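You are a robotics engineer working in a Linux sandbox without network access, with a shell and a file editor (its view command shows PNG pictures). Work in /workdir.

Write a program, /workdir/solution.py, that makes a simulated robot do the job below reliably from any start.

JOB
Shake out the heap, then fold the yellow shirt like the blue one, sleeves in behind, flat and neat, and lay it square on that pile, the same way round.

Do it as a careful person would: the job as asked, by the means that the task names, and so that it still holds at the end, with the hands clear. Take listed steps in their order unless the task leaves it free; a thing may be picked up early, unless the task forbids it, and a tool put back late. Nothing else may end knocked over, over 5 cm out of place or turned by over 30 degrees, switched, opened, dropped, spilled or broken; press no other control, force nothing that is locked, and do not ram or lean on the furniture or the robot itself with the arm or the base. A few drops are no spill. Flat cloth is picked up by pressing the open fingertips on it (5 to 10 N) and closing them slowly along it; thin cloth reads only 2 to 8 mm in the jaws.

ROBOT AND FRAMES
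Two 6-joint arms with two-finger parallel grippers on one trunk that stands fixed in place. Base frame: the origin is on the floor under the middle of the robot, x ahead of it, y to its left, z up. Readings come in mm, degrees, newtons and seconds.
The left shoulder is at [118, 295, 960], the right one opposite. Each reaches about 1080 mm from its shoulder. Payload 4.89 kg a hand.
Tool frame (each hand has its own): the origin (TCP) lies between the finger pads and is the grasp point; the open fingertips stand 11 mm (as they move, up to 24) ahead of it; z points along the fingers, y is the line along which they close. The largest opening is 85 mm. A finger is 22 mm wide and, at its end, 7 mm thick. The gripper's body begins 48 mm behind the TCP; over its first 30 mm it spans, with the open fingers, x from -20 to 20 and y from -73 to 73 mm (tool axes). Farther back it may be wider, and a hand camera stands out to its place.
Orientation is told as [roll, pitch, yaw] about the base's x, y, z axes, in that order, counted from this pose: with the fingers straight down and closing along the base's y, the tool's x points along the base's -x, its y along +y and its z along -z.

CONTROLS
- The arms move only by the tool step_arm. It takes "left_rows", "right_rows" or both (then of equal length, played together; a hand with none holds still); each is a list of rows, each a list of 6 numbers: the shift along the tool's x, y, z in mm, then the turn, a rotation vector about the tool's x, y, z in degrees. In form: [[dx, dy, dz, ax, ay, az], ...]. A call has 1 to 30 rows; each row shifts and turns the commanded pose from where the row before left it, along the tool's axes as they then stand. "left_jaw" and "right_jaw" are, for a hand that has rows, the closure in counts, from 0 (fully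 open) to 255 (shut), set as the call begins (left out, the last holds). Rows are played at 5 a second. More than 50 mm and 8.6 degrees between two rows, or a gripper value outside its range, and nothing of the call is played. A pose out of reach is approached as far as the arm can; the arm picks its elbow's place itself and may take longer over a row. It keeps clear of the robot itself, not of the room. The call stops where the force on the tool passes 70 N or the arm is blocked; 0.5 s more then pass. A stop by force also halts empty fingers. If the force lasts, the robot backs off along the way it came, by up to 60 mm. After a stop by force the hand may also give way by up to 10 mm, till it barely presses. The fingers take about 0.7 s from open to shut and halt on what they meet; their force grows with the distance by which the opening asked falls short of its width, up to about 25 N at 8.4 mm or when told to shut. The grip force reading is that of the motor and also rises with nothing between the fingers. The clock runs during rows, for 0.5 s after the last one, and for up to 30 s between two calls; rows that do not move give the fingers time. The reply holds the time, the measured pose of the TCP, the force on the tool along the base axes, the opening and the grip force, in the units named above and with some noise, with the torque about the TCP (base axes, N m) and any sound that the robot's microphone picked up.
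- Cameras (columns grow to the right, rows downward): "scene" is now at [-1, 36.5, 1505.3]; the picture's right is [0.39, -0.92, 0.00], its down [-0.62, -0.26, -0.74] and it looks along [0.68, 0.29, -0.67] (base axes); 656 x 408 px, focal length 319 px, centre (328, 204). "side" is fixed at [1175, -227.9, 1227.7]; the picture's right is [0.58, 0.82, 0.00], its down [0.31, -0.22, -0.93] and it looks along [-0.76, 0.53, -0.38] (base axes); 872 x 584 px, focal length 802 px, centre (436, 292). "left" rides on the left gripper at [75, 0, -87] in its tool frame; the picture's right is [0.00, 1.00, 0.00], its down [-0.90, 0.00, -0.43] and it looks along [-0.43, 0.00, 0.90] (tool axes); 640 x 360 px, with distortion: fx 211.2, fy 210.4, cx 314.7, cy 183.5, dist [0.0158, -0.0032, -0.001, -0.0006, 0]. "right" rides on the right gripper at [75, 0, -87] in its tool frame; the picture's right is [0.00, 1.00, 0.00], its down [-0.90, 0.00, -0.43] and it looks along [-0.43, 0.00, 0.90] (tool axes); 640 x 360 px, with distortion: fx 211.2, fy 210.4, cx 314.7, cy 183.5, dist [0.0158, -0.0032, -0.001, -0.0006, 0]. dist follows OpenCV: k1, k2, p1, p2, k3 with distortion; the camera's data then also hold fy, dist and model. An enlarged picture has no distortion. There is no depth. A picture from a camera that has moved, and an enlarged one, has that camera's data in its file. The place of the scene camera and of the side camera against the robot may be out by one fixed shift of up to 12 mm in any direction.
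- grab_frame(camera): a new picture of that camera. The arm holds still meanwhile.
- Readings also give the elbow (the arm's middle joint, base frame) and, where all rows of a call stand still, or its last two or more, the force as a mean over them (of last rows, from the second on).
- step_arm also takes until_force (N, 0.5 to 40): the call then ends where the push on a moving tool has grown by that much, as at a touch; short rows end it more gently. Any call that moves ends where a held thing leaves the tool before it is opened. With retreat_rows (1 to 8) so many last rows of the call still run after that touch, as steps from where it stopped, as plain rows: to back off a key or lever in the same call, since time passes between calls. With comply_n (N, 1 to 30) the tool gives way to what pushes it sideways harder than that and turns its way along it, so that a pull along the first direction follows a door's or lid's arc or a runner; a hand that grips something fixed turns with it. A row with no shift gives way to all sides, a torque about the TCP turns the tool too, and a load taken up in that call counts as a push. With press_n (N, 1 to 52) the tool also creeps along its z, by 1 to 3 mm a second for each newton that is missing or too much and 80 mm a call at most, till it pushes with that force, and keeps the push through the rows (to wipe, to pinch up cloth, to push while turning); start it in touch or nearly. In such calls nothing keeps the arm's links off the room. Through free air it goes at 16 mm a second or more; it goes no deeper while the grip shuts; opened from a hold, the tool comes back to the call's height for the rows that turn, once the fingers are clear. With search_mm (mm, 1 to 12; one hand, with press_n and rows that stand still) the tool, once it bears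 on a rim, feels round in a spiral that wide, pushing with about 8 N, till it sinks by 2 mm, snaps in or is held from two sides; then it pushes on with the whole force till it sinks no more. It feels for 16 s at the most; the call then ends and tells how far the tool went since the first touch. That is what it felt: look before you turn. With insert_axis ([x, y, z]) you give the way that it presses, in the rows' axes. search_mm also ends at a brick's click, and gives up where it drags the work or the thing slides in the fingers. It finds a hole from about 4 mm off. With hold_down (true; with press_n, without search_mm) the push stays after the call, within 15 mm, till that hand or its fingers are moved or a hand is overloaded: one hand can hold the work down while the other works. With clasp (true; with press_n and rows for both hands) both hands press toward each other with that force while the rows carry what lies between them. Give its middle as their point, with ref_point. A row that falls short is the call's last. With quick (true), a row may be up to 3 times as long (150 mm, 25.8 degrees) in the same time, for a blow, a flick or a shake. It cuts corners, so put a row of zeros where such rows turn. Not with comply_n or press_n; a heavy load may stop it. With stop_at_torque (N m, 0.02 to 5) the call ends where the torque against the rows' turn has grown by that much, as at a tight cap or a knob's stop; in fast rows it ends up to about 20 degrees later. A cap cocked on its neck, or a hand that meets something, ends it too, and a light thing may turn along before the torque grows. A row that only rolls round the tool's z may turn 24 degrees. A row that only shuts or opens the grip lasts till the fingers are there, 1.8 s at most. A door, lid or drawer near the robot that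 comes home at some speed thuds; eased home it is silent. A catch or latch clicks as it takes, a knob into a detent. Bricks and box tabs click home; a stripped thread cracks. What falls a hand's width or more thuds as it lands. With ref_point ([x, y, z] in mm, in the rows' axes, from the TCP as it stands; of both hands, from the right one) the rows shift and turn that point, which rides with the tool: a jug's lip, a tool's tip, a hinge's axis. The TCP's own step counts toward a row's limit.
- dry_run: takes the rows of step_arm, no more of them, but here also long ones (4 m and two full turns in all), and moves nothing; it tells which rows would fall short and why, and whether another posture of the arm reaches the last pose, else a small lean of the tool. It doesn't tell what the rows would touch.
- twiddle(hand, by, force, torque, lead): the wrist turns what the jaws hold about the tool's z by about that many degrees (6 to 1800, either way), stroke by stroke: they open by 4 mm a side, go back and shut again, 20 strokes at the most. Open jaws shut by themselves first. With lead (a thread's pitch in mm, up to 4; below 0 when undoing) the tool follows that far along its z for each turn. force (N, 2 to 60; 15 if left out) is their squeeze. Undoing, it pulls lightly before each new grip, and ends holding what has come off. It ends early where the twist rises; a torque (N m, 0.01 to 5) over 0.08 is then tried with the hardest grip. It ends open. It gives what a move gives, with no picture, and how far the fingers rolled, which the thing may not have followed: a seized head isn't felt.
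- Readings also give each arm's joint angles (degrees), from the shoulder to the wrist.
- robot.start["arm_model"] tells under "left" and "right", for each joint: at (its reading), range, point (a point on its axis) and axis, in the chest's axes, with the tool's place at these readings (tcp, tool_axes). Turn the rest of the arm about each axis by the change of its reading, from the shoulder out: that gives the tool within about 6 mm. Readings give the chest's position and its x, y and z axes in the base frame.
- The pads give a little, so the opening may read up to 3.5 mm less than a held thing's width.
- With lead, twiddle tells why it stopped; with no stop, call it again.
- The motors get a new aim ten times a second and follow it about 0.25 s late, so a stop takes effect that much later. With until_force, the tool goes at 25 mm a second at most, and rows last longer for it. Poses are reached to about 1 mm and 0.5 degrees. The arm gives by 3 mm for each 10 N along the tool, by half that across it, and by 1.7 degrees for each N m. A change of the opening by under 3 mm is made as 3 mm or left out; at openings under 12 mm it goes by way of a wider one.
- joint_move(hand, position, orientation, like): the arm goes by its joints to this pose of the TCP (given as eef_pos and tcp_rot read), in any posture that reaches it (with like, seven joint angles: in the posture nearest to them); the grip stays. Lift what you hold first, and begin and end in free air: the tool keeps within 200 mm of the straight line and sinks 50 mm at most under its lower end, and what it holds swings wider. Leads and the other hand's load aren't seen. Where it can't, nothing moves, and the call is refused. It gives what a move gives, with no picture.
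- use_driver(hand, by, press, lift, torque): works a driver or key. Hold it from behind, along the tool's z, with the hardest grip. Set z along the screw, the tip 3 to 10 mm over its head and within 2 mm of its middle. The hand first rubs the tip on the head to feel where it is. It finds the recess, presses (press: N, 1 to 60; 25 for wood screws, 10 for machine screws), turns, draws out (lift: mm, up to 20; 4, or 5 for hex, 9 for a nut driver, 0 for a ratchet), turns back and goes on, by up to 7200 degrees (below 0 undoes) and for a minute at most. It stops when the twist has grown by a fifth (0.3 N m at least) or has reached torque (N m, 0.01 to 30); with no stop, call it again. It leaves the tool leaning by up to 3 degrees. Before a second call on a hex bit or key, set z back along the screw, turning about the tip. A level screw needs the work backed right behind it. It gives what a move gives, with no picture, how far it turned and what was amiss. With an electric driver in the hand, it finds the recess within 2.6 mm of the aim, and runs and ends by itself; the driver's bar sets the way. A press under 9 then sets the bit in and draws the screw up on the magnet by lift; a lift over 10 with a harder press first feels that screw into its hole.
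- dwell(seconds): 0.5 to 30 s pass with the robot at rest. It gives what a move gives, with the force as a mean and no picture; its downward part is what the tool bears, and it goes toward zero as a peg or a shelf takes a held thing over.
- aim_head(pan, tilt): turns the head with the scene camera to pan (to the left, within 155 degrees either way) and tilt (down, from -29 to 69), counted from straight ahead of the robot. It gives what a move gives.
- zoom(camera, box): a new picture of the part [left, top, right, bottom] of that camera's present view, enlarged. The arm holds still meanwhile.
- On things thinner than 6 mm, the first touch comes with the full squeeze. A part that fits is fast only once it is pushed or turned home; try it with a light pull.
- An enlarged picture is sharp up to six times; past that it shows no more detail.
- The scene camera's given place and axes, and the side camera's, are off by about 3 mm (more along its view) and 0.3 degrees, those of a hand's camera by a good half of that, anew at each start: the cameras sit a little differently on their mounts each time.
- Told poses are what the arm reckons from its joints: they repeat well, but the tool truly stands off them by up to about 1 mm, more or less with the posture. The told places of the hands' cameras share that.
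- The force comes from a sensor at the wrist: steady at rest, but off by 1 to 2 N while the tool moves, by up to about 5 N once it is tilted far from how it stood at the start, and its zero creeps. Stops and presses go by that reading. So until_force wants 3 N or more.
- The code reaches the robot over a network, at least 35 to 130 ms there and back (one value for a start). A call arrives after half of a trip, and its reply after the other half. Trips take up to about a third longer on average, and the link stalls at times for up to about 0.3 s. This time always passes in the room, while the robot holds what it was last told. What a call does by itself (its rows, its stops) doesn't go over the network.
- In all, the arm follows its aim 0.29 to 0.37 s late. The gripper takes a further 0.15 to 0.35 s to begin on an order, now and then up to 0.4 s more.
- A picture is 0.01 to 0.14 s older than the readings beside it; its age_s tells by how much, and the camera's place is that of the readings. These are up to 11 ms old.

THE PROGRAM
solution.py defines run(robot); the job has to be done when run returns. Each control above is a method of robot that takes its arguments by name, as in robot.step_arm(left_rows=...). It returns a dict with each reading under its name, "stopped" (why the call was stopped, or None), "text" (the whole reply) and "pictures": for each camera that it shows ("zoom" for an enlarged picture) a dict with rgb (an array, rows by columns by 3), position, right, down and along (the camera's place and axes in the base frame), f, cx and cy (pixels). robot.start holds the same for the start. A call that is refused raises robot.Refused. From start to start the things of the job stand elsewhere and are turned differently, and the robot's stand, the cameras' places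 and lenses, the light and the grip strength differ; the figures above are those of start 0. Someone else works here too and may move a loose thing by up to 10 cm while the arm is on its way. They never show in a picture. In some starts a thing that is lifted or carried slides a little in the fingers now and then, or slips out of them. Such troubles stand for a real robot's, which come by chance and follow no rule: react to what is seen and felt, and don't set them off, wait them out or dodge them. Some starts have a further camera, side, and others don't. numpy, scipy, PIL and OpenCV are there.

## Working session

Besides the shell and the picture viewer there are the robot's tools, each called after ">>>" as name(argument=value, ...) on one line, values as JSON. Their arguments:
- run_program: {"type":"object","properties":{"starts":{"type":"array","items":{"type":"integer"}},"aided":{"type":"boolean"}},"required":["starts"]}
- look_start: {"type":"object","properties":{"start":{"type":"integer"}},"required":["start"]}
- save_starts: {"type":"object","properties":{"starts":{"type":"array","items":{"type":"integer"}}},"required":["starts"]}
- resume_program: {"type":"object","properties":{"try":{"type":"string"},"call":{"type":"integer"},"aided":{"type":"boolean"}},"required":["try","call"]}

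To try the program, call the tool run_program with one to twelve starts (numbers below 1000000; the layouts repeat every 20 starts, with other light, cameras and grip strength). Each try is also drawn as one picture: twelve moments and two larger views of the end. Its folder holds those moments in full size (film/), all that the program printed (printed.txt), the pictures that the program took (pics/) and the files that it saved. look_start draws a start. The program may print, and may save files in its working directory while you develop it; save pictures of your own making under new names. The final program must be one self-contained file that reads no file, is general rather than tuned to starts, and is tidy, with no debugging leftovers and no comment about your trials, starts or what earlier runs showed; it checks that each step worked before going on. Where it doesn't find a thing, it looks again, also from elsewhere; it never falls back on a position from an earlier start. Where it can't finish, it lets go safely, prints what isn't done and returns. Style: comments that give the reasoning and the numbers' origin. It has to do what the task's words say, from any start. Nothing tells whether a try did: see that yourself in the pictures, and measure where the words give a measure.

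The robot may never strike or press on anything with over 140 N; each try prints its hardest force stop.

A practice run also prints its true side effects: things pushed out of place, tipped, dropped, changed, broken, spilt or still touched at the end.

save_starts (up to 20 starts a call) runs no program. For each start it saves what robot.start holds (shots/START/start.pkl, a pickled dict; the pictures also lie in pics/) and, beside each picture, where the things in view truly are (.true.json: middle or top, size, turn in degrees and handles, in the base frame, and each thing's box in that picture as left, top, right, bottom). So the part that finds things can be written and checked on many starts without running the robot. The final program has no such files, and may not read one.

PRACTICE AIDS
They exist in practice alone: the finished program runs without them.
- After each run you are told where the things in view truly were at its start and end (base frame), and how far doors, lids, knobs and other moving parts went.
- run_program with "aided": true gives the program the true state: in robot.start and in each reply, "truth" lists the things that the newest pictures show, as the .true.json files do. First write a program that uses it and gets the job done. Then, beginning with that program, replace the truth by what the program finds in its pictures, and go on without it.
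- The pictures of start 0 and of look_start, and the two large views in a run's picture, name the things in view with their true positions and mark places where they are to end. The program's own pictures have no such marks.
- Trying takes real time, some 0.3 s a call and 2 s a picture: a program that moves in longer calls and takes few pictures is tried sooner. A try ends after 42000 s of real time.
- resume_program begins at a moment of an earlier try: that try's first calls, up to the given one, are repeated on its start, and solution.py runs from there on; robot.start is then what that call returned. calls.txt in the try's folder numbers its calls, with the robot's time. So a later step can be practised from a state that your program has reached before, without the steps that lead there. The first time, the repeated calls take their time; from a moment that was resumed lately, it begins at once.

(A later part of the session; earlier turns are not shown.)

```bash
cd /workdir; cat src/a_core.py
```

```text
import itertools

import cv2
import numpy as np
from scipy import ndimage
from scipy.spatial.distance import cdist
from scipy.spatial.transform import Rotation

HANDS = ("left", "right")
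SIDE = {"left": 1, "right": -1}
OTHER = {"left": "right", "right": "left"}
UP = np.array([0.0, 0.0, 1.0])
FINGERS_DOWN = np.diag([-1.0, 1.0, -1.0])
TIPS = 24.0  # the shut fingertips stand this far ahead of the TCP
WIDE = 85.0  # the largest opening


class Setback(Exception):
    """A step did not work out; the text says which."""


# ---------------------------------------------------------------- geometry

def vec(*numbers):
    return np.array(numbers, float)


def norm(v):
    return float(np.linalg.norm(v))


def level(heading):
    """The horizontal unit vector with this heading (degrees from ahead to the left)."""
    angle = np.radians(heading)
    return np.stack([np.cos(angle), np.sin(angle), 0 * angle], axis=-1)


def heading_of(v):
    return np.degrees(np.arctan2(v[..., 1], v[..., 0]))


def nearest(angle, to, period=360):
    """The angle, give or take whole periods, that lies nearest to another."""
    return to + (angle - to + period / 2) % period - period / 2


def at_height(point, z):
    return vec(point[0], point[1], z)


def pose(point, heading=0.0, lean=0.0, tilt=0.0):
    """A hand's pose as six numbers, which can be added and blended. The point is that of
    the shut fingertips. The jaws close across `heading`, with the camera behind. From
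    straight down, the tips are swung forward by `lean`, which leaves both at one height,
    and to the left by `tilt`."""
    return vec(*point, heading, lean, tilt)


def swing_back(opening):
    """The tips open on an arc, which draws them back by 13 mm when wide open."""
    return 13 * (opening / WIDE) ** 2.7


def half_turned(poses):
    """The same poses of the fingers, with the camera on the other side."""
    return poses * (1, 1, 1, 1, -1, -1) + (0, 0, 0, 180, 0, 0)


def axes_of(poses):
    angles = poses[..., [3, 5, 4]] * (1, 1, -1)
    return Rotation.from_euler("ZXY", angles, degrees=True).as_matrix() @ FINGERS_DOWN


def ahead(start, distance):
    """The pose that far on along the fingers."""
    return start + pose(distance * axes_of(start)[:, 2])


class Frame:
    """A place and a heading. On the shirt: the hem's middle, and the way to the collar."""

    def __init__(self, origin, heading):
        self.origin, self.heading = origin, float(heading)

    def at(self, along, right=0.0, up=0.0):
        return (self.origin + along * level(self.heading) + right * level(self.heading - 90)
                + up * UP)

    def local(self, points):
        return [(points - self.origin) @ level(self.heading - angle) for angle in (0, 90)]

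    def moved(self, along, right=0.0, turn=0.0):
        return Frame(self.at(along, right), self.heading + turn)


def shoulder(hand):
    """Where the arm's first two axes cross, after arm_model."""
    return vec(60, 420 * SIDE[hand], 960)


class Postures:
    """An arm's elbow-up postures for a list of poses. The lengths are those of arm_model."""

    # Balls that cover the arm: two knuckles, the camera and the gripper's body (tool axes,
    # from the fingertips), then two on the wrist, four on the forearm, four on the upper arm.
    ON_HAND = np.array([(0, 45, -86), (0, -45, -86), (72, 0, -124), (0, 0, -149), (0, 0, -209)])
    RADII = np.array([26, 26, 30, 42, 42] + [58] * 6 + [70] * 3 + [90])

    def __init__(self, hand, poses):
        points, axes, base = poses[:, :3], axes_of(poses), shoulder(hand)
        flange = points - (242 + TIPS) * axes[..., 2]
        radius = np.maximum(np.hypot(*(flange - base).T[:2]), 135)
        heading = heading_of(flange - base) + SIDE[hand] * np.degrees(np.arcsin(134 / radius))
        out, across = level(heading), level(heading + 90)
        link = np.cross(axes[..., 2], across)
        freedom = np.linalg.norm(link, axis=1)
        link /= np.maximum(freedom, 1e-6)[:, None]
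        wrist = flange - 100 * link
        forward, above = np.sum((wrist - base) * out, axis=1), wrist[:, 2] - base[2]
        self.stretch = np.hypot(forward, above)
        cosine = (425 ** 2 + self.stretch ** 2 - 392 ** 2) / (2 * 425 * self.stretch)
        rise = (np.arctan2(above, forward) + np.arccos(np.clip(cosine, -1, 1)))[:, None]
        elbow = base + 425 * (np.cos(rise) * out + np.sin(rise) * UP)
        forearm_end = wrist + 127 * SIDE[hand] * across
        self.balls = np.stack([points + axes @ ball for ball in self.ON_HAND] + [flange, wrist]
                              + [forearm_end + share * (elbow - forearm_end)
                                 for share in (0, .2, .45, .7)]
                              + [base - 138 * SIDE[hand] * across + share * (elbow - base)
                                 for share in (.25, .5, .75, 1)], axis=1)
        roll = np.degrees(np.arccos(np.clip(-np.sum(link * axes[..., 0], axis=1), -1, 1)))
        # Short of the straight arm (817 mm), of the arm's own base, the wrist's singular posture
        # and the end of its roll (172 degrees).
        self.reachable = (self.stretch < 809) & (forward > 164) & (freedom > .3) & (roll < 169)
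        self.easy = (self.stretch < 796) & (forward > 172) & (freedom > .45) & (roll < 160)

    @classmethod
    def gaps(cls, first, second):
        """The clearance between each of one arm's postures and each of the other's."""
        apart = cdist(first.reshape(-1, 3), second.reshape(-1, 3))
        apart = apart.reshape(len(first), -1, len(second), len(cls.RADII))
        return ((apart - cls.RADII).min(3) - cls.RADII[:, None]).min(1)


# ---------------------------------------------------------------- moving

class Rig:
    """The robot, moved by poses in the base frame, clear of the table and the pile."""

    def __init__(self, robot):
        self.robot = robot
        self.reading = robot.start
        self.aim = {hand: self.measured(hand) for hand in HANDS}
        self.table = -np.inf  # the table's height, once it has been felt
        self.edge = 480.0  # the x of its near edge; until it is felt, where the hands wait
        self.pile = None
        self.overview = None

    def measured(self, hand):
        swing = Rotation.from_euler("xyz", self.reading[hand + "_tcp_rot"], degrees=True)
        heading, tilt, pitch = swing.as_euler("ZXY", degrees=True)
        tcp = vec(*self.reading[hand + "_eef_pos"])
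        heading = nearest(heading, heading_of(tcp - shoulder(hand)))
        return ahead(pose(tcp, heading, -pitch, tilt), TIPS)

    def opening(self, hand):
        return self.reading[hand + "_gripper_width"]

    def holds(self, *hands):
        """Shut on nothing the jaws read 0; one layer of cloth is about a millimetre."""
        return all(0.6 < self.opening(hand) < 38 for hand in hands)

    def headroom(self, balls):
        """For each posture, how far the arm behind the fingers is from the table, the pile
        and the beam that the arms stand on (with 20 mm to spare, x < 145 and z < 817)."""
        blocks = [(self.edge - balls[..., 0], self.table), (balls[..., 0] - 145, 817)]
        if self.pile:
            blocks.append((self.pile.distance(balls), self.pile.middle[2]))
        room = np.min([np.hypot(np.maximum(beside, 0), np.maximum(balls[..., 2] - top, 0))
                       for beside, top in blocks], axis=0)
        return (room - Postures.RADII).min(1)

    def settle(self, wishes, touching=False):
        """The poses that lean least from the wished ones while both arms reach and stay
        clear, and the sum of the squared leans. Hands that are touching get no further
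        tilt, as that would lift one fingertip."""
        changes = np.array([pose((0, 0, 0), 0, lean, tilt) for lean in range(-72, 73, 6)
                            for tilt in ([0] if touching else range(-45, 46, 15))
                            if abs(lean) <= 48 or not touching])
        costs = changes[:, 4] ** 2 + 2 * changes[:, 5] ** 2
        choices = []
        for hand, wish in wishes.items():
            arm = Postures(hand, wish + changes)
            good = np.flatnonzero(arm.easy & (self.headroom(arm.balls) > 6))
            good = good[np.argsort(costs[good], kind="stable")[:36]]
            if not len(good):
                return None, np.inf
            choices.append((good, arm.balls[good]))
        total = costs[choices[0][0]]
        if len(choices) == 2:
            total = total[:, None] + costs[choices[1][0]]
            total[Postures.gaps(choices[0][1], choices[1][1]) < 12] = np.inf
        best = np.unravel_index(np.argmin(total), total.shape)
        return {hand: wishes[hand] + changes[good[index]]
                for hand, (good, _), index in zip(wishes, choices, best)}, total[best]

    def plan(self, ways, touching=(), empty=False):
        """Settle each stop of the hands' ways; `touching` numbers the stops on the cloth.
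        Hands that are still empty may do it all turned half round. None if nothing fits."""
        best, least = None, np.inf
        for turns in itertools.product({False, empty}, repeat=len(ways)):
            turned = {}
            for (hand, way), turn in zip(ways.items(), turns):
                turned[hand] = way = half_turned(np.array(way)) if turn else np.array(way)
                about = heading_of(way[0, :3] - shoulder(hand)) if empty else self.aim[hand][3]
                way[:, 3] += nearest(way[0, 3], about) - way[0, 3]
            # A wrist that has far to roll costs time: 90 degrees count as 13 of lean.
            cost = sum(2 * abs(way[0, 3] - self.aim[hand][3]) for hand, way in turned.items())
            stops = []
            for index, wishes in enumerate(zip(*turned.values())):
                stop, price = self.settle(dict(zip(ways, wishes)), index in touching)
                stops.append(stop)
                cost += price * (1 if index in touching else .2)
                if cost >= least:
                    break
            else:
                best, least = {hand: [stop[hand] for stop in stops] for hand in ways}, cost
        return best

    def tracks(self, ways, speed, smooth=1, wait=0, rest=0):
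        """One pose a row for each hand, in step through the stops at up to `speed` mm/s.
        `smooth` averages the progress over so many rows: over one period of its swing,
        that leaves hanging cloth at rest. `wait` and `rest` rows stand still at the
        beginning and at the end."""
        legs = max(len(way) for way in ways.values())
        ways = {hand: np.array([self.aim[hand], *way] + [way[-1]] * (legs - len(way)))
                for hand, way in ways.items()}
        steps = np.diff(np.array(list(ways.values())), axis=1)
        turning = np.abs(steps[..., 3:]).sum(2)
        # The TCP's step counts, which a turn about the tips adds to: 0.42 mm a degree.
        rows = np.maximum(np.linalg.norm(steps[..., :3], axis=2) * 5 / speed,
                          turning / (22 if speed > 230 else 8.4)).max(0)
        marks = np.concatenate([[0], np.cumsum(np.maximum(rows, 1e-3))])
        count = int(np.ceil(marks[-1]))
        pace = np.convolve(np.full(count, marks[-1] / count), np.full(smooth, 1 / smooth))
        progress = np.cumsum(np.pad(pace, (wait, rest)))
        return {hand: np.stack([np.interp(progress, marks, column) for column in way.T], axis=1)
                for hand, way in ways.items()}

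    def clear(self, tracks):
        """Whether the arms can follow the tracks without meeting anything."""
        count = len(next(iter(tracks.values())))
        arms = {hand: Postures(hand, tracks.get(hand, np.tile(self.aim[hand], (count, 1))))
                for hand in HANDS}
        return (Postures.gaps(arms["left"].balls, arms["right"].balls).diagonal().min() > -4
                and all(arms[hand].reachable.all() and self.headroom(arms[hand].balls).min() > 0
                        for hand in tracks))

    def play(self, tracks, jaws=None, pressing=False, **options):
        """Play the tracks; `jaws` gives openings in mm. Tells whether the hands got to the end."""
        for first in range(0, len(next(iter(tracks.values()))), 30):
            order = dict(options)
            for hand, track in tracks.items():
                poses = np.array([self.aim[hand], *track[first:first + 30]])
                axes = axes_of(poses)
                back = axes[:-1].transpose(0, 2, 1)
                shifts = back @ np.diff(poses[:, :3] - TIPS * axes[..., 2], axis=0)[..., None]
                turns = Rotation.from_matrix(back @ axes[1:]).as_rotvec(degrees=True)
                order[hand + "_rows"] = np.hstack([shifts[..., 0], turns]).tolist()
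                self.aim[hand] = poses[-1]
                if jaws and hand in jaws:
                    order[hand + "_jaw"] = int(round(255 * (1 - jaws[hand] / WIDE)))
            self.reading = self.robot.step_arm(**order)
            arrived = not self.reading["stopped"]
            for hand in tracks:
                # Rows count from the commanded pose. That is the aim unless the call was cut
                # short; under a push it lies deeper than the hand by what the arm gives.
                now = self.measured(hand)
                now[3] = nearest(now[3], self.aim[hand][3])
                miss, twist = norm((now - self.aim[hand])[:3]), norm((now - self.aim[hand])[3:])
                if "press_n" in options and not self.reading["stopped"]:
                    self.aim[hand] = ahead(now, .35 * options["press_n"])
                elif self.reading["stopped"] or twist > 2 or miss > (12 if pressing else 2.5):
                    self.aim[hand] = now
                arrived = arrived and miss < 20 and twist < 8
            if not arrived:
                return False
        return True

    def repaired(self, ways):
        """The ways, if need be with settled stops put in between till they are clear."""
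        for _ in range(3):
            if not ways or self.clear(self.tracks(ways, 240)):
                return ways
            ways = self.plan({hand: [stop for last, coming in zip([self.aim[hand], *way], way)
                                     for stop in ((last + coming) / 2, coming)]
                              for hand, way in ways.items()})
        return None

    def move(self, ways, speed=230, jaws=None, smooth=1, wait=0, rest=0, **options):
        """Move the hands through their stops. Tells whether they got to the end."""
        ways = self.repaired(ways)
        if not ways:
            raise Setback("the arms found no clear way")
        if speed > 230:
            options["quick"] = True
        return self.play(self.tracks(ways, speed, smooth, wait, rest), jaws, **options)

    def travel(self, ways, jaws=None):
        """Take empty hands along their ways: together if that is clear, else in turns."""
        for first in (None, *ways):
            order = {hand: way if not first else way + [way[-1]] if hand == first else
                     [way[0]] + way for hand, way in ways.items()}
            if self.clear(self.tracks(order, 240)):
                return self.move(order, 620, jaws)
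        return self.move(ways, 620, jaws)

    def grip(self, jaws, rows=5, **options):
        """Set the openings. Five rows cover the gripper's delay and its stroke."""
        sway = np.outer(np.arange(rows)[::-1] % 2, pose((.3, 0, 0)))
        self.play({hand: self.aim[hand] + sway for hand in jaws}, jaws, **options)

    def picture(self, camera):
        return View(self.robot.grab_frame(camera=camera)["pictures"][camera])

    def turn_head(self, pan, tilt):
        self.robot.aim_head(pan=float(pan), tilt=float(tilt))
        self.overview = self.picture("scene")

    def close_up(self, points):
        """An enlarged picture from the head that takes in all these points."""
        pixels = self.overview.pixels(np.array(points))
        size = vec(*self.overview.rgb.shape[1::-1])
        low, high = np.clip(pixels.min(0), 0, size - 40), np.clip(pixels.max(0), 40, size)
        box = [int(number) for number in (*low, *high)]
        return View(self.robot.zoom(camera="scene", box=box)["pictures"]["zoom"])
```

```bash
cd /workdir; cat src/d_fold.py
```

```text
    # ---- pinching and letting go

    @staticmethod
    def on_cloth(stop, surface, opening):
        """The stop at the height at which its lowest edge just meets `surface`."""
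        lean, tilt = np.abs(np.radians(stop[4:]))
        return raised(stop, surface - stop[2] + 11 * np.sin(lean) + (opening / 2 + 7) * np.sin(tilt)
                      - swing_back(opening) * np.cos(lean))

    def pinch(self, stops, opening, layers, least=.6):
        """Press the open fingertips on the cloth at the first stop and shut them along it,
        with the wrists so that the other stops can follow. A pressed layer is 1.3 mm thick."""
        rig = self.rig
        ways = (rig.plan(by_hand(stops), touching=[0], empty=True)
                or rig.plan(by_hand(stops[:1]), touching=[0], empty=True))
        if not ways:
            raise Setback("the shirt lies out of reach")

        def above(height, hands):
            return {hand: self.on_cloth(ways[hand][0], ways[hand][0][2] + 1.3 * layers + height,
                                        opening) for hand in hands}

        hands = list(ways)
        self.go(above(22, hands), dict.fromkeys(hands, opening))
        for force, enough in ((7, least), (10, .6)):
            rig.move(by_hand([above(-2, hands)]), 60, pressing=True)
            rig.play({hand: np.array([rig.aim[hand]] * 2) for hand in hands},
                     dict.fromkeys(hands, 0), press_n=force)
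            hands = [hand for hand in hands if rig.opening(hand) < enough]
            if not hands:
                return
            opening += 14
            rig.move(by_hand([above(22, hands)]), 60)
            rig.grip(dict.fromkeys(hands, opening), 2)
        raise Setback("the cloth could not be pinched")

    def let_go(self, opening, slide, hands=HANDS):
        """Open a little, slide off the cloth low down, which strokes its edge flat, and rise."""
        rig = self.rig
        rig.grip(dict.fromkeys(hands, opening), 2)
        ways = {hand: [rig.aim[hand] + pose(slide + 4 * UP),
                       rig.aim[hand] + pose(1.2 * slide + 60 * UP)] for hand in hands}
        rig.move(ways if rig.clear(rig.tracks(ways, 150)) else rig.plan(ways), 150)

    @staticmethod
    def pair(middle, facing, span, trail=0.0, slope=0.0, splay=0.0, lean=0.0):
        """Both hands on a line that lies across `facing`, closing across that line. The tips
        are swung toward `facing` by `trail` degrees, and the left hand is higher by `slope`."""
        across, rise, _ = span / 2 * level(slope)
        half = across * level(facing + 90) + rise * UP
        return {hand: pose(middle + SIDE[hand] * half, facing + 90,
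                           slope + lean - SIDE[hand] * splay, -trail) for hand in HANDS}

    def look_at(self, point, height=450):
        cloth = Cloth(self.look_down("left", point, 0, height), point)
        self.rig.close_up([point + vec(x, y, 0) for x in (-200, 200) for y in (-220, 220)])  # DEV
        return cloth

    def beside_pile(self, x, half_width, gap, limit=20):
        """The place on the table at this x that is farthest to the right while a line
        along x through it stays clear of the pile."""
        line = np.linspace(-1, 1, 15)[:, None] * vec(half_width, 0, 0)
        place = vec(x, 500, self.rig.table)
        while place[1] > limit and self.rig.pile.distance(place + line).min() > gap:
            place[1] -= 5
        return place

    # ---- laying it out face up

    def find_hem(self, cloth):
        """Set the frame on the hem's corners."""
        right, left = cloth.end_corners(self.hem.heading + 180)
        width = norm(left - right)
        log("hem", left, right, width)
        if not 190 < width < 330:
            raise Setback("the hem did not come to lie straight")
        self.hem = Frame(at_height((left + right) / 2, self.rig.table),
                         nearest(heading_of(left - right) - 90, 0))
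        return width

    def hang_by_hem(self):
        """Returns the hands' distance, and whether the shirt's front faces the robot."""
        rig = self.rig
        self.width = self.find_hem(self.look_at(self.hem.at(60, 0, 2), 430))
        hem, span, show = self.hem, self.width - 36, vec(700, 220, rig.table + 540)
        facing = nearest(hem.heading, -45, 180)
        self.pinch([self.pair(hem.at(V('hem_in', 11)), facing, span),
                    self.pair(show, 0, span, 45),
                    self.pair(show - vec(100, 0, 400), 80 * (facing > -45), span)], V("hem_opening", 34), 2)
        self.carry([self.pair(hem.at(11, 0, 40), facing, span),
                    self.pair(hem.at(90, 0, 260), facing, span),
                    self.pair((hem.at(90, 0, 380) + show) / 2 - vec(50, 0, 0), .6 * facing, span),
                    self.pair(show, 0, span)], 420, smooth=4, rest=2)
        left, right = rig.aim["left"][:3], rig.aim["right"][:3]
        view = rig.close_up([left + vec(0, 150, 0), right - vec(0, 150, 540)])
        mask, plain = hanging_sheet(view, left, right)
        drop = 3 * np.flatnonzero(mask.any(1)).max(initial=0)
        # The print on the chest is about 4000 mm2; the back is plain.
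        printed = 9 * np.sum(opened(mask & ~plain, 3)[:, 40:100])
        log("hang", drop, printed)
        if not 1.3 < drop / self.width < 2.1:
            raise Setback("the shirt did not hang straight from its hem")
        return span, printed > 900

    def lay_crosswise(self, span):
        """Put the hem down a quarter turn round, where the hands can change corners."""
        self.hem = hem = Frame(self.beside_pile(max(self.rig.edge + 135, 600), 130, 66), 88)
        self.carry([self.pair(hem.at(150, 20, 520), 45, span),
                    self.pair(hem.at(250, 0, 430), 70, span, 15),
                    self.pair(hem.at(250, 0, 270), 80, span, 15),
                    self.pair(hem.at(50, 0, 45), hem.heading, span),
                    self.pair(hem.at(12, 0, 12), hem.heading, span)], 380, smooth=3)
        self.let_go(36, -10 * level(hem.heading))

    def lay_face_up(self, slant):
        """Hang the shirt by its hem and draw it out toward the robot, back first. It hangs
        askew by `slant` degrees, so that the right sleeve falls clear of its shoulder."""
        rig = self.rig
        for turns in range(3):
            span, face_down = self.hang_by_hem()
            if not face_down and turns >= V("cross", 0):
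                break
            self.lay_crosswise(span)
        else:
            raise Setback("the shirt could not be turned face up")
        # A pinch that goes down as it was taken opens by itself. One that has been turned
        # over stays curled unless the fingers trail.
        last = 42 if turns else 0
        hem = Frame(vec(max(self.rig.edge + 15, 510), 330, rig.table), -4)
        track = hem.moved(10, 0, -slant)
        for run in range(V("run", 500), 300, -20):
            stops = [self.pair(track.at(share * run, 0, z), hem.heading - turn * slant, span,
                               trail, slope * slant)
                     for share, z, turn, slope, trail in (
                         (.9, 510, 1, 1, 55), (1, 430, 1, 1, 55), (.72, 240, .5, .85, 40),
                         (.27, 55, 0, .3, max(last, 20)), (0, 10, 0, 0, last))]
            if rig.plan(self.matched(stops)):
                break
        self.carry(stops[:1], 330, smooth=4)
        self.carry(stops[1:], 300, down=True, smooth=3)
        self.let_go(30, -V('hem_sweep', 30) * level(hem.heading))
        self.hem = hem

    def find_fold_line(self):
        """Where the line of the first fold meets the hem and the shoulder; None if that
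        shoulder is hidden by its sleeve."""
        cloth = self.look_at(self.hem.at(220, 40, 3), 470)
        self.find_hem(cloth)
        corner = cloth.end_corners(self.hem.heading + 180)[0]
        hem = self.hem.moved(0, self.hem.local(corner)[1] - self.width / 2)
        neck, misfit = cloth.neck(hem, self.width)
        top = np.interp(self.half, *Cloth.NECKLINE.T[::-1])
        beyond = cloth.ends(neck, self.half + vec(-20, 0, 14))[1] - top
        log("neck", hem.local(neck.origin), neck.heading - hem.heading, misfit, beyond, cloth.area)
        if misfit > 3.5 or abs(beyond - (7, 0, -6)).max() > 10:
            return None
        low = V("hem_t", self.half - 2)
        return hem.at(cloth.ends(hem, [low])[0, 0], low), neck.at(top, self.half)

    # ---- folding
    # Cloth hangs straight down from a hand and then lies flat. So to leave a fold where it
    # belongs, the hand goes up and down at 45 degrees; on an arc it would roll the fold on.

    def tauten(self, middle, facing, span, trail):
        """Part the hands till the cloth between them pulls; returns their distance. 1.5 N
        keep the sag of a shirt that weighs under 1 N to 20 mm."""
        def pull():
            forces = [vec(*self.rig.reading[hand + "_ft_force"]) for hand in HANDS]
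            return (forces[1] - forces[0]) @ level(facing + 90) / 2

        slack = pull()
        for more in (12, 20, 28, 36, 44, 52):
            self.carry([self.pair(middle, facing, span + more, trail)], 60, rest=2)
            log("pull", more, pull() - slack)
            if pull() - slack > 1.3:
                return span + more
        raise Setback("the fingers did not get hem and shoulder")

    def fold_first_side(self, bottom, top):
        """Hung from the fold's line, the side and its sleeve fall in behind the back. Drawn
        out toward the robot, the shirt then lies face down with them on top."""
        rig = self.rig
        line = Frame((bottom + top) / 2, heading_of(top - bottom) - 90)
        span = norm(top - bottom) - 29
        x = max(self.rig.edge + 35, 535)
        corner = self.beside_pile(x + 110, 110, 66) - vec(110, 0, 0)
        end = Frame(corner + vec(0, 14 + span / 2, 0), 0)
        # The lower sleeve touches down 90 mm toward the hem, so that it lies at its own slope.
        hang = end.at(300, 80, 535)
        self.pinch([self.pair(line.origin, line.heading, span), self.pair(hang, 0, span, 30)], 30, 2, 2.2)
        self.carry([self.pair(line.at(0, 0, 40), line.heading, span),
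                    self.pair(line.at(-60, 0, 300), .9 * line.heading, span + 2),
                    self.pair(line.at(-60, -40, 490), line.heading / 2, span + 2, 15),
                    self.pair(hang, 0, span - 8, 30)], 330, smooth=4, rest=2)
        span = self.tauten(hang, 0, span, 30)
        rig.close_up([hang + vec(0, 250, 20), hang - vec(0, 250, 500)])
        for run in range(V("side_run", 490), 380, -15):
            stops = [self.pair(end.at(*place), 0, span, trail) for place, trail in (
                ((run - 30, 90, 515), 60), ((run, 90, 455), 60), ((275, 0, 230), 45),
                ((65, 0, 40), 44), ((0, 0, 13), 44))]
            if rig.plan(self.matched(stops)):
                break
        self.carry(stops, 300, down=True, smooth=2)
        self.let_go(24, vec(-32, 0, 0))
        self.length = span + 25
        self.hem = Frame(corner + vec(self.half - 10, 0, 0), 90)

    def fold_second_side(self):
        """The sleeve draws its side over. It is taken a little beyond its middle, so that
        the cuff trails and comes to lie on top, within the width."""
        cloth = self.look_at(self.hem.at(self.length / 2, 130, 5), 500)
        stations = np.linspace(.14, .84, 15) * self.length
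        fold = squared(self.hem, stations, cloth.sides(self.hem, stations)[0])
        fold = fold.moved(np.median(cloth.ends(fold, range(60, 160, 20))[0]),
                          2 * self.half + V("second", 0))
        along, right = fold.local(cloth.points)
        sleeve = right.max()
        reach = min(V("reach", 154), sleeve - 35)
        if not .5 < sleeve / self.length < 1.05:
            raise Setback("the first side did not fold as it should")
        seam = cloth.ends(fold, [reach])[1, 0]
        log("second", fold.origin, fold.heading, cloth.sides(fold, [18])[1, 0], sleeve, seam)
        flap = np.clip(cloth.sides(fold, [18])[1, 0] - 7, 26, 70)
        line, depth = seam - 32 + V("line", 8), V("depth", 1.0) * reach
        stops = [{"left": pose(fold.at(*left), fold.heading),
                  "right": pose(fold.at(17, corner, z), fold.heading, 0, -trail)}
                 for left, corner, z, trail in (
                     ((seam - 32, reach, 0), cloth.sides(fold, [18])[1, 0] - 7, 0, 0),
                     ((line, .72 * reach, .3 * reach), .65 * flap, .6 * flap, 0),
                     ((line, 0, depth), .2 * flap, flap + 2, 15),
                     ((line, -.53 * depth, .55 * depth), -.55 * flap, .7 * flap + 3, 30),
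                     ((line, -depth, 26), -.9 * flap, 14, 40))]
        self.pinch(stops, 30, 2)
        self.carry(stops[1:], 200, down=True, smooth=2)
        self.let_go(24, 14 * level(fold.heading + 90))
        self.hem = fold.moved(0, -self.half)

    def measure_strip(self, length, height):
        """Square the frame to the edge of the first fold, which is the straight one.
        Returns the cloth and its width."""
        cloth = self.look_at(self.hem.at(length / 2, 0, height), 420)
        first, last = np.median(cloth.ends(self.hem, range(-40, 41, 20)), axis=1)
        hem, stations = self.hem.moved(first), np.linspace(.1, .84, 17) * (last - first)
        hem = squared(hem, stations, cloth.sides(hem, stations)[0])
        left, right = cloth.sides(hem, stations)
        width = np.percentile(right, 35)
        self.hem = hem.moved(np.median(cloth.ends(hem, range(40, 141, 20))[0]), width / 2)
        log("strip", self.hem.origin, hem.heading, width, last - first, left.astype(int),
            right.astype(int))
        return cloth, width

    def tuck_in(self):
        """Turn in whatever still sticks out on the second side, be it a cuff or the side
        itself. Returns the cloth as it then lies, and its width."""
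        for attempt in range(V("tucks", 3)):
            cloth, width = self.measure_strip(self.length, 8)
            fold = self.hem.moved(0, width / 2)
            along, right = fold.local(cloth.points)
            out = right.max()
            log("out", out, along[right.argmax()])
            if out < V("out", 16) or attempt == V("tucks", 3) - 1:
                break
            place = np.clip(np.median(along[right > out - 6]), 16, self.length - 30)
            # A flap of under 30 mm would spring back, so a shorter one is taken deeper.
            flap = max(out - 8, 28)
            stops = [{"left": pose(fold.at(place, x, z), fold.heading, 0, -trail)}
                     for x, z, trail in ((out - 10, 0, 0), (.6 * out - 8, .6 * flap + 4, 0),
                                         (0, flap + 10, 15), (-.6 * flap, .6 * flap + 16, 30),
                                         (out - 8 - 2 * flap, 20, 35))]
            self.pinch(stops, 30, 2)
            self.carry(stops[1:], 200, down=True, smooth=2)
            self.let_go(24, 12 * level(fold.heading + 90), ["left"])
        return cloth, width

    def shoulders(self, cloth, hem, width):
        """The frame between the strip's shoulders, where the hands are to hold it."""
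        top = np.median(cloth.ends(hem, range(-40, 41, 20))[1])
        stations = top - np.linspace(40, 110, 8)
        edge = squared(hem, stations, cloth.sides(hem, stations)[0])
        edge = Frame(edge.at(top - 40), (edge.heading + hem.heading) / 2)
        width = min(width, cloth.sides(edge, [-10])[1, 0])
        return edge.moved(cloth.ends(edge, [20, width - 20])[1].mean(), width / 2), width

    def fold_in_half(self, cloth, width):
        """Take the hem to the shoulders. First the strip is drawn toward the pile, which
        brings the shoulders into the right arm's reach. Returns the frame between the
        shoulders and the width there."""
        rig, hem = self.rig, self.hem
        length = hem.local(self.shoulders(cloth, hem, width)[0].origin)[0]
        left, right = cloth.sides(hem, [22])[:, 0]
        span, facing, inset = min(right - left - 44, 150), hem.heading - 180, V("half_in", 13)
        places = (left + right) / 2 + vec(-span, span) / 2
        near, far = (hem.at(along + inset, place)
                     for along, place in zip(cloth.ends(hem, places)[0], places))
        askew = nearest(heading_of(far - near) - 90, facing)
        drawn = hem.moved(-np.clip(hem.at(length)[1] - 310, 60, V("drag", 160)))
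        # The round of the fold takes up 20 mm more than a sharp one would.
        half = length / 2 - 12 - inset
        stops = [self.pair((near + far) / 2, askew, span),
                 self.pair((near + far) / 2 + 45 * UP, askew, span),
                 self.pair(drawn.at(50, 0, 120), askew, span, -20),
                 self.pair(drawn.at(length / 2 - 5, 0, half), facing, span)]
        self.pinch(stops + [self.pair(drawn.at(length - 30, 0, 26), facing, span)], V("half_open", 30), 3)
        self.carry(stops[1:], 180, smooth=2)
        top, width = self.shoulders(Cloth(rig.picture("right"), drawn.at(length, 0, 8)), drawn, width)
        log("top", drawn.local(top.origin), length, top.heading - hem.heading, width)
        if norm(top.origin - drawn.at(length)) > 60:
            top = drawn.moved(length)
        end = top.moved(-inset - V("short", 4))
        facing = 2 * (top.heading - 180) - (askew + top.heading - hem.heading)
        self.carry([self.pair(end.at(-back, 0, z), facing, span, trail) for back, z, trail in (
            (half - 30, half - 2, 15), (35, 55, 25), (0, V("half_z", 18), V("half_trail", 35)))],
            180, smooth=2)
        self.let_go(30, V("half_sweep", 45) * level(top.heading))
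        self.hem = top.moved(-length / 2)

    def slide(self, frames):
        """Lay the open fingertips on the packet and slide it through these frames."""
        rig, opening = self.rig, V("slide_open", 56)
        stops = [self.pair(frame.at(0, 0, 5), frame.heading - 180, 104, splay=12) for frame in frames]
        ways = rig.plan(by_hand(stops), touching=range(len(stops)), empty=True)
        if not ways:
            raise Setback("the shirt lies out of reach")
        self.go({hand: raised(way[0], 55) for hand, way in ways.items()}, both(opening))
        rig.move({hand: [raised(way[0], 3)] for hand, way in ways.items()}, 90, pressing=True)
        rig.move({hand: [raised(stop, 3) for stop in way[1:]] for hand, way in ways.items()}, 110,
                 smooth=2, wait=2, press_n=V("slide_n", 4))
        rig.move({hand: [raised(rig.aim[hand], 55)] for hand in HANDS}, 150)

    def bring_to_edge(self):
        """A pinch from above gets the upper layers only. So the packet is slid till its
        shoulders stand out over the table's edge, where fingers can get under them.
        Returns the frame on that edge, and the packet's length and width."""
        rig, wanted = self.rig, V("over", 32)
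        for attempt in range(4):
            cloth, width = self.measure_strip(self.length / 2, 10)
            top, width = self.shoulders(cloth, self.hem, width)
            length = self.hem.local(top.origin)[0]
            middle = top.moved(-length / 2)
            over, askew = self.rig.edge - top.origin[0], nearest(top.heading, 180) - 180
            log("packet", top.origin, top.heading, length, width, self.rig.edge, over)
            if abs(over + 2 - wanted) < 8 and abs(askew) < 7:
                return Frame(vec(self.rig.edge, top.origin[1], rig.table), 0), length, width
            x = self.rig.edge - wanted + length / 2
            end = Frame(self.beside_pile(x, length / 2, width / 2 + 14, 40), middle.heading - askew)
            # It turns on the way, while there is still room beside the pile.
            turned = Frame(end.origin + min(abs(askew), 45) * vec(.8, 1, 0), end.heading)
            self.slide([middle, Frame((middle.origin + turned.origin) / 2, middle.heading - askew / 2),
                        turned, end])
            self.hem = end.moved(-length / 2)
        raise Setback("the folded shirt could not be slid to the table's edge")

    def clamp(self, rim, span):
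        """Bring the lower fingers up under the overhang, then shut the jaws round them. The
        flatter the hands lie the better; to keep the left wrist off its arm's base, both may
        have to lean to the right. Returns their trail and that lean."""
        rig = self.rig
        for trail, lean in sorted(itertools.product(range(25, V("trail", 50) + 1, 5), range(0, 31, 5)),
                                  key=lambda angles: .45 * angles[1] - angles[0]):
            if rig.settle(self.pair(rim.at(-14, 0, -12), 0, span, trail, 0, 15, lean))[1] == 0:
                break
        else:
            raise Setback("the table's edge is out of reach")

        def lower_tips(opening, *places):
            forward, up, _ = opening / 2 * level(trail)
            return {hand: [ahead(stop, swing_back(opening)) for stop in way] for hand, way in by_hand(
                [self.pair(rim.at(x + forward, 0, z + up), 0, span, trail, 0, 15, lean)
                 for x, z in places]).items()}

        # As low as the upper fingers allow: they stay 16 mm over the table.
        low, back = max(16 - WIDE * np.sin(np.radians(trail)), -38), -V("over", 32) - 20
        log("clamp", trail, lean, rim.origin[1], span)
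        self.go({hand: way[0] for hand, way in lower_tips(WIDE, (back, 25)).items()}, both(WIDE))
        rig.move(lower_tips(WIDE, (back, low + 7), (-25, low), (-11, low)), 90)
        rig.picture("left"), rig.picture("right")  # DEV
        rig.move(lower_tips(WIDE, (-9, -12), (-5, 8)), 70)
        rig.picture("left"), rig.picture("right")  # DEV
        for opening, x in ((56, -4), (28, -2), (0, V("deep", 2))):
            rig.move(lower_tips(max(opening, 8), (x, 8)), 60, both(opening), wait=1, rest=0 if opening else 2,
                     pressing=True)
        rig.picture("left"), rig.picture("right")  # DEV
        if not rig.holds(*HANDS):
            raise Setback("the fingers did not get the folded shirt")
        return trail, lean

    def lay_on_pile(self):
        """Held through shoulders and hem, the packet hangs as a shut pouch that keeps the
        sleeves in. Drawn out over the pile from the fold to the collar, it turns face up."""
        rig = self.rig
        rim, length, width = self.bring_to_edge()
        self.find_pile(rig.pile.middle)
        span = np.clip(width - V("narrower", 38), 112, 150)
        trail, lean = self.clamp(rim, span)

        def hold(point, facing, trail):
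            return self.pair(point, facing, span, trail, 0, 15, lean * (trail > 0))

        pile, held = Frame(rig.pile.middle, rig.pile.heading), length - 28
        last = length / 2 - 28 + V("last", -14)
        near = last - held + V("near", 0)
        high = rim.at(held, 0, held + 110)
        self.carry([hold(rim.at(18, 0, 50), 0, .8 * trail), hold(rim.at(held - 35, 0, held), 0, 15),
                    hold(high, 0, 5), hold((high + pile.at(near, 0, held + 60)) / 2, pile.heading / 2, 0),
                    hold(pile.at(near - 5, 0, held + 50), pile.heading, 0)], 200, smooth=4, rest=1)
        view = rig.close_up([pile.at(near, 170, 280), pile.at(near, -170, -80)])
        mask, _ = hanging_sheet(view, rig.aim["left"][:3], rig.aim["right"][:3])
        log("pouch", held, (3 * (len(mask) - np.argmax(mask[::-1], axis=0)) * mask.any(0))[30:111:5])
        self.carry([hold(pile.at(along, 0, z), pile.heading, trail) for along, z, trail in (
            (near, held - 4, 0), (near + .42 * held, .72 * held, -15), (last - 18, 48, -30),
            (last, V("last_z", 22), V("last_trail", -30)))], 150, smooth=2)
        rig.close_up([pile.at(150, 150, 100), pile.at(-150, -150, -20), pile.at(-150, 150, -20)])  # DEV
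        self.let_go(V("last_open", 36), V("sweep", 45) * level(pile.heading))
        self.hem = pile

    def inspect(self):
        rig = self.rig
        top = rig.pile.middle + 8 * UP
        cloth = Cloth(self.look_down("right", top, 20, 340), top)
        along, right = self.hem.local(cloth.points)
        log("final", [along.min(), along.max(), right.min(), right.max()], cloth.area,
            cloth.ends(self.hem, range(-60, 61, 30)).round(),
            cloth.sides(self.hem, range(-60, 61, 30)).round())
        self.go({})
        rig.close_up([top + vec(x, y, 0) for x in (-150, 150) for y in (-150, 150)])

    def fold_and_stack(self):
        # A fold's round edge takes up 5 mm of the cloth on either side.
        self.half = self.rig.pile.width / 2 + V("half", -3)
        for slant in (V("slant", 8), 18):
            self.lay_face_up(slant)
            line = self.find_fold_line()
            if line:
                break
        else:
            raise Setback("the shoulder did not come to lie clear")
        self.fold_first_side(*line)
        self.finish()

    def finish(self):
        self.fold_second_side()
        self.fold_in_half(*self.tuck_in())
        self.lay_on_pile()
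        self.inspect()


def run(robot):
    job = Job(robot)
    job.survey()
    span = job.take_cuffs(0)
    job.shake_out(span)
    job.lay_by_cuffs(span)
    job.fold_and_stack()
```

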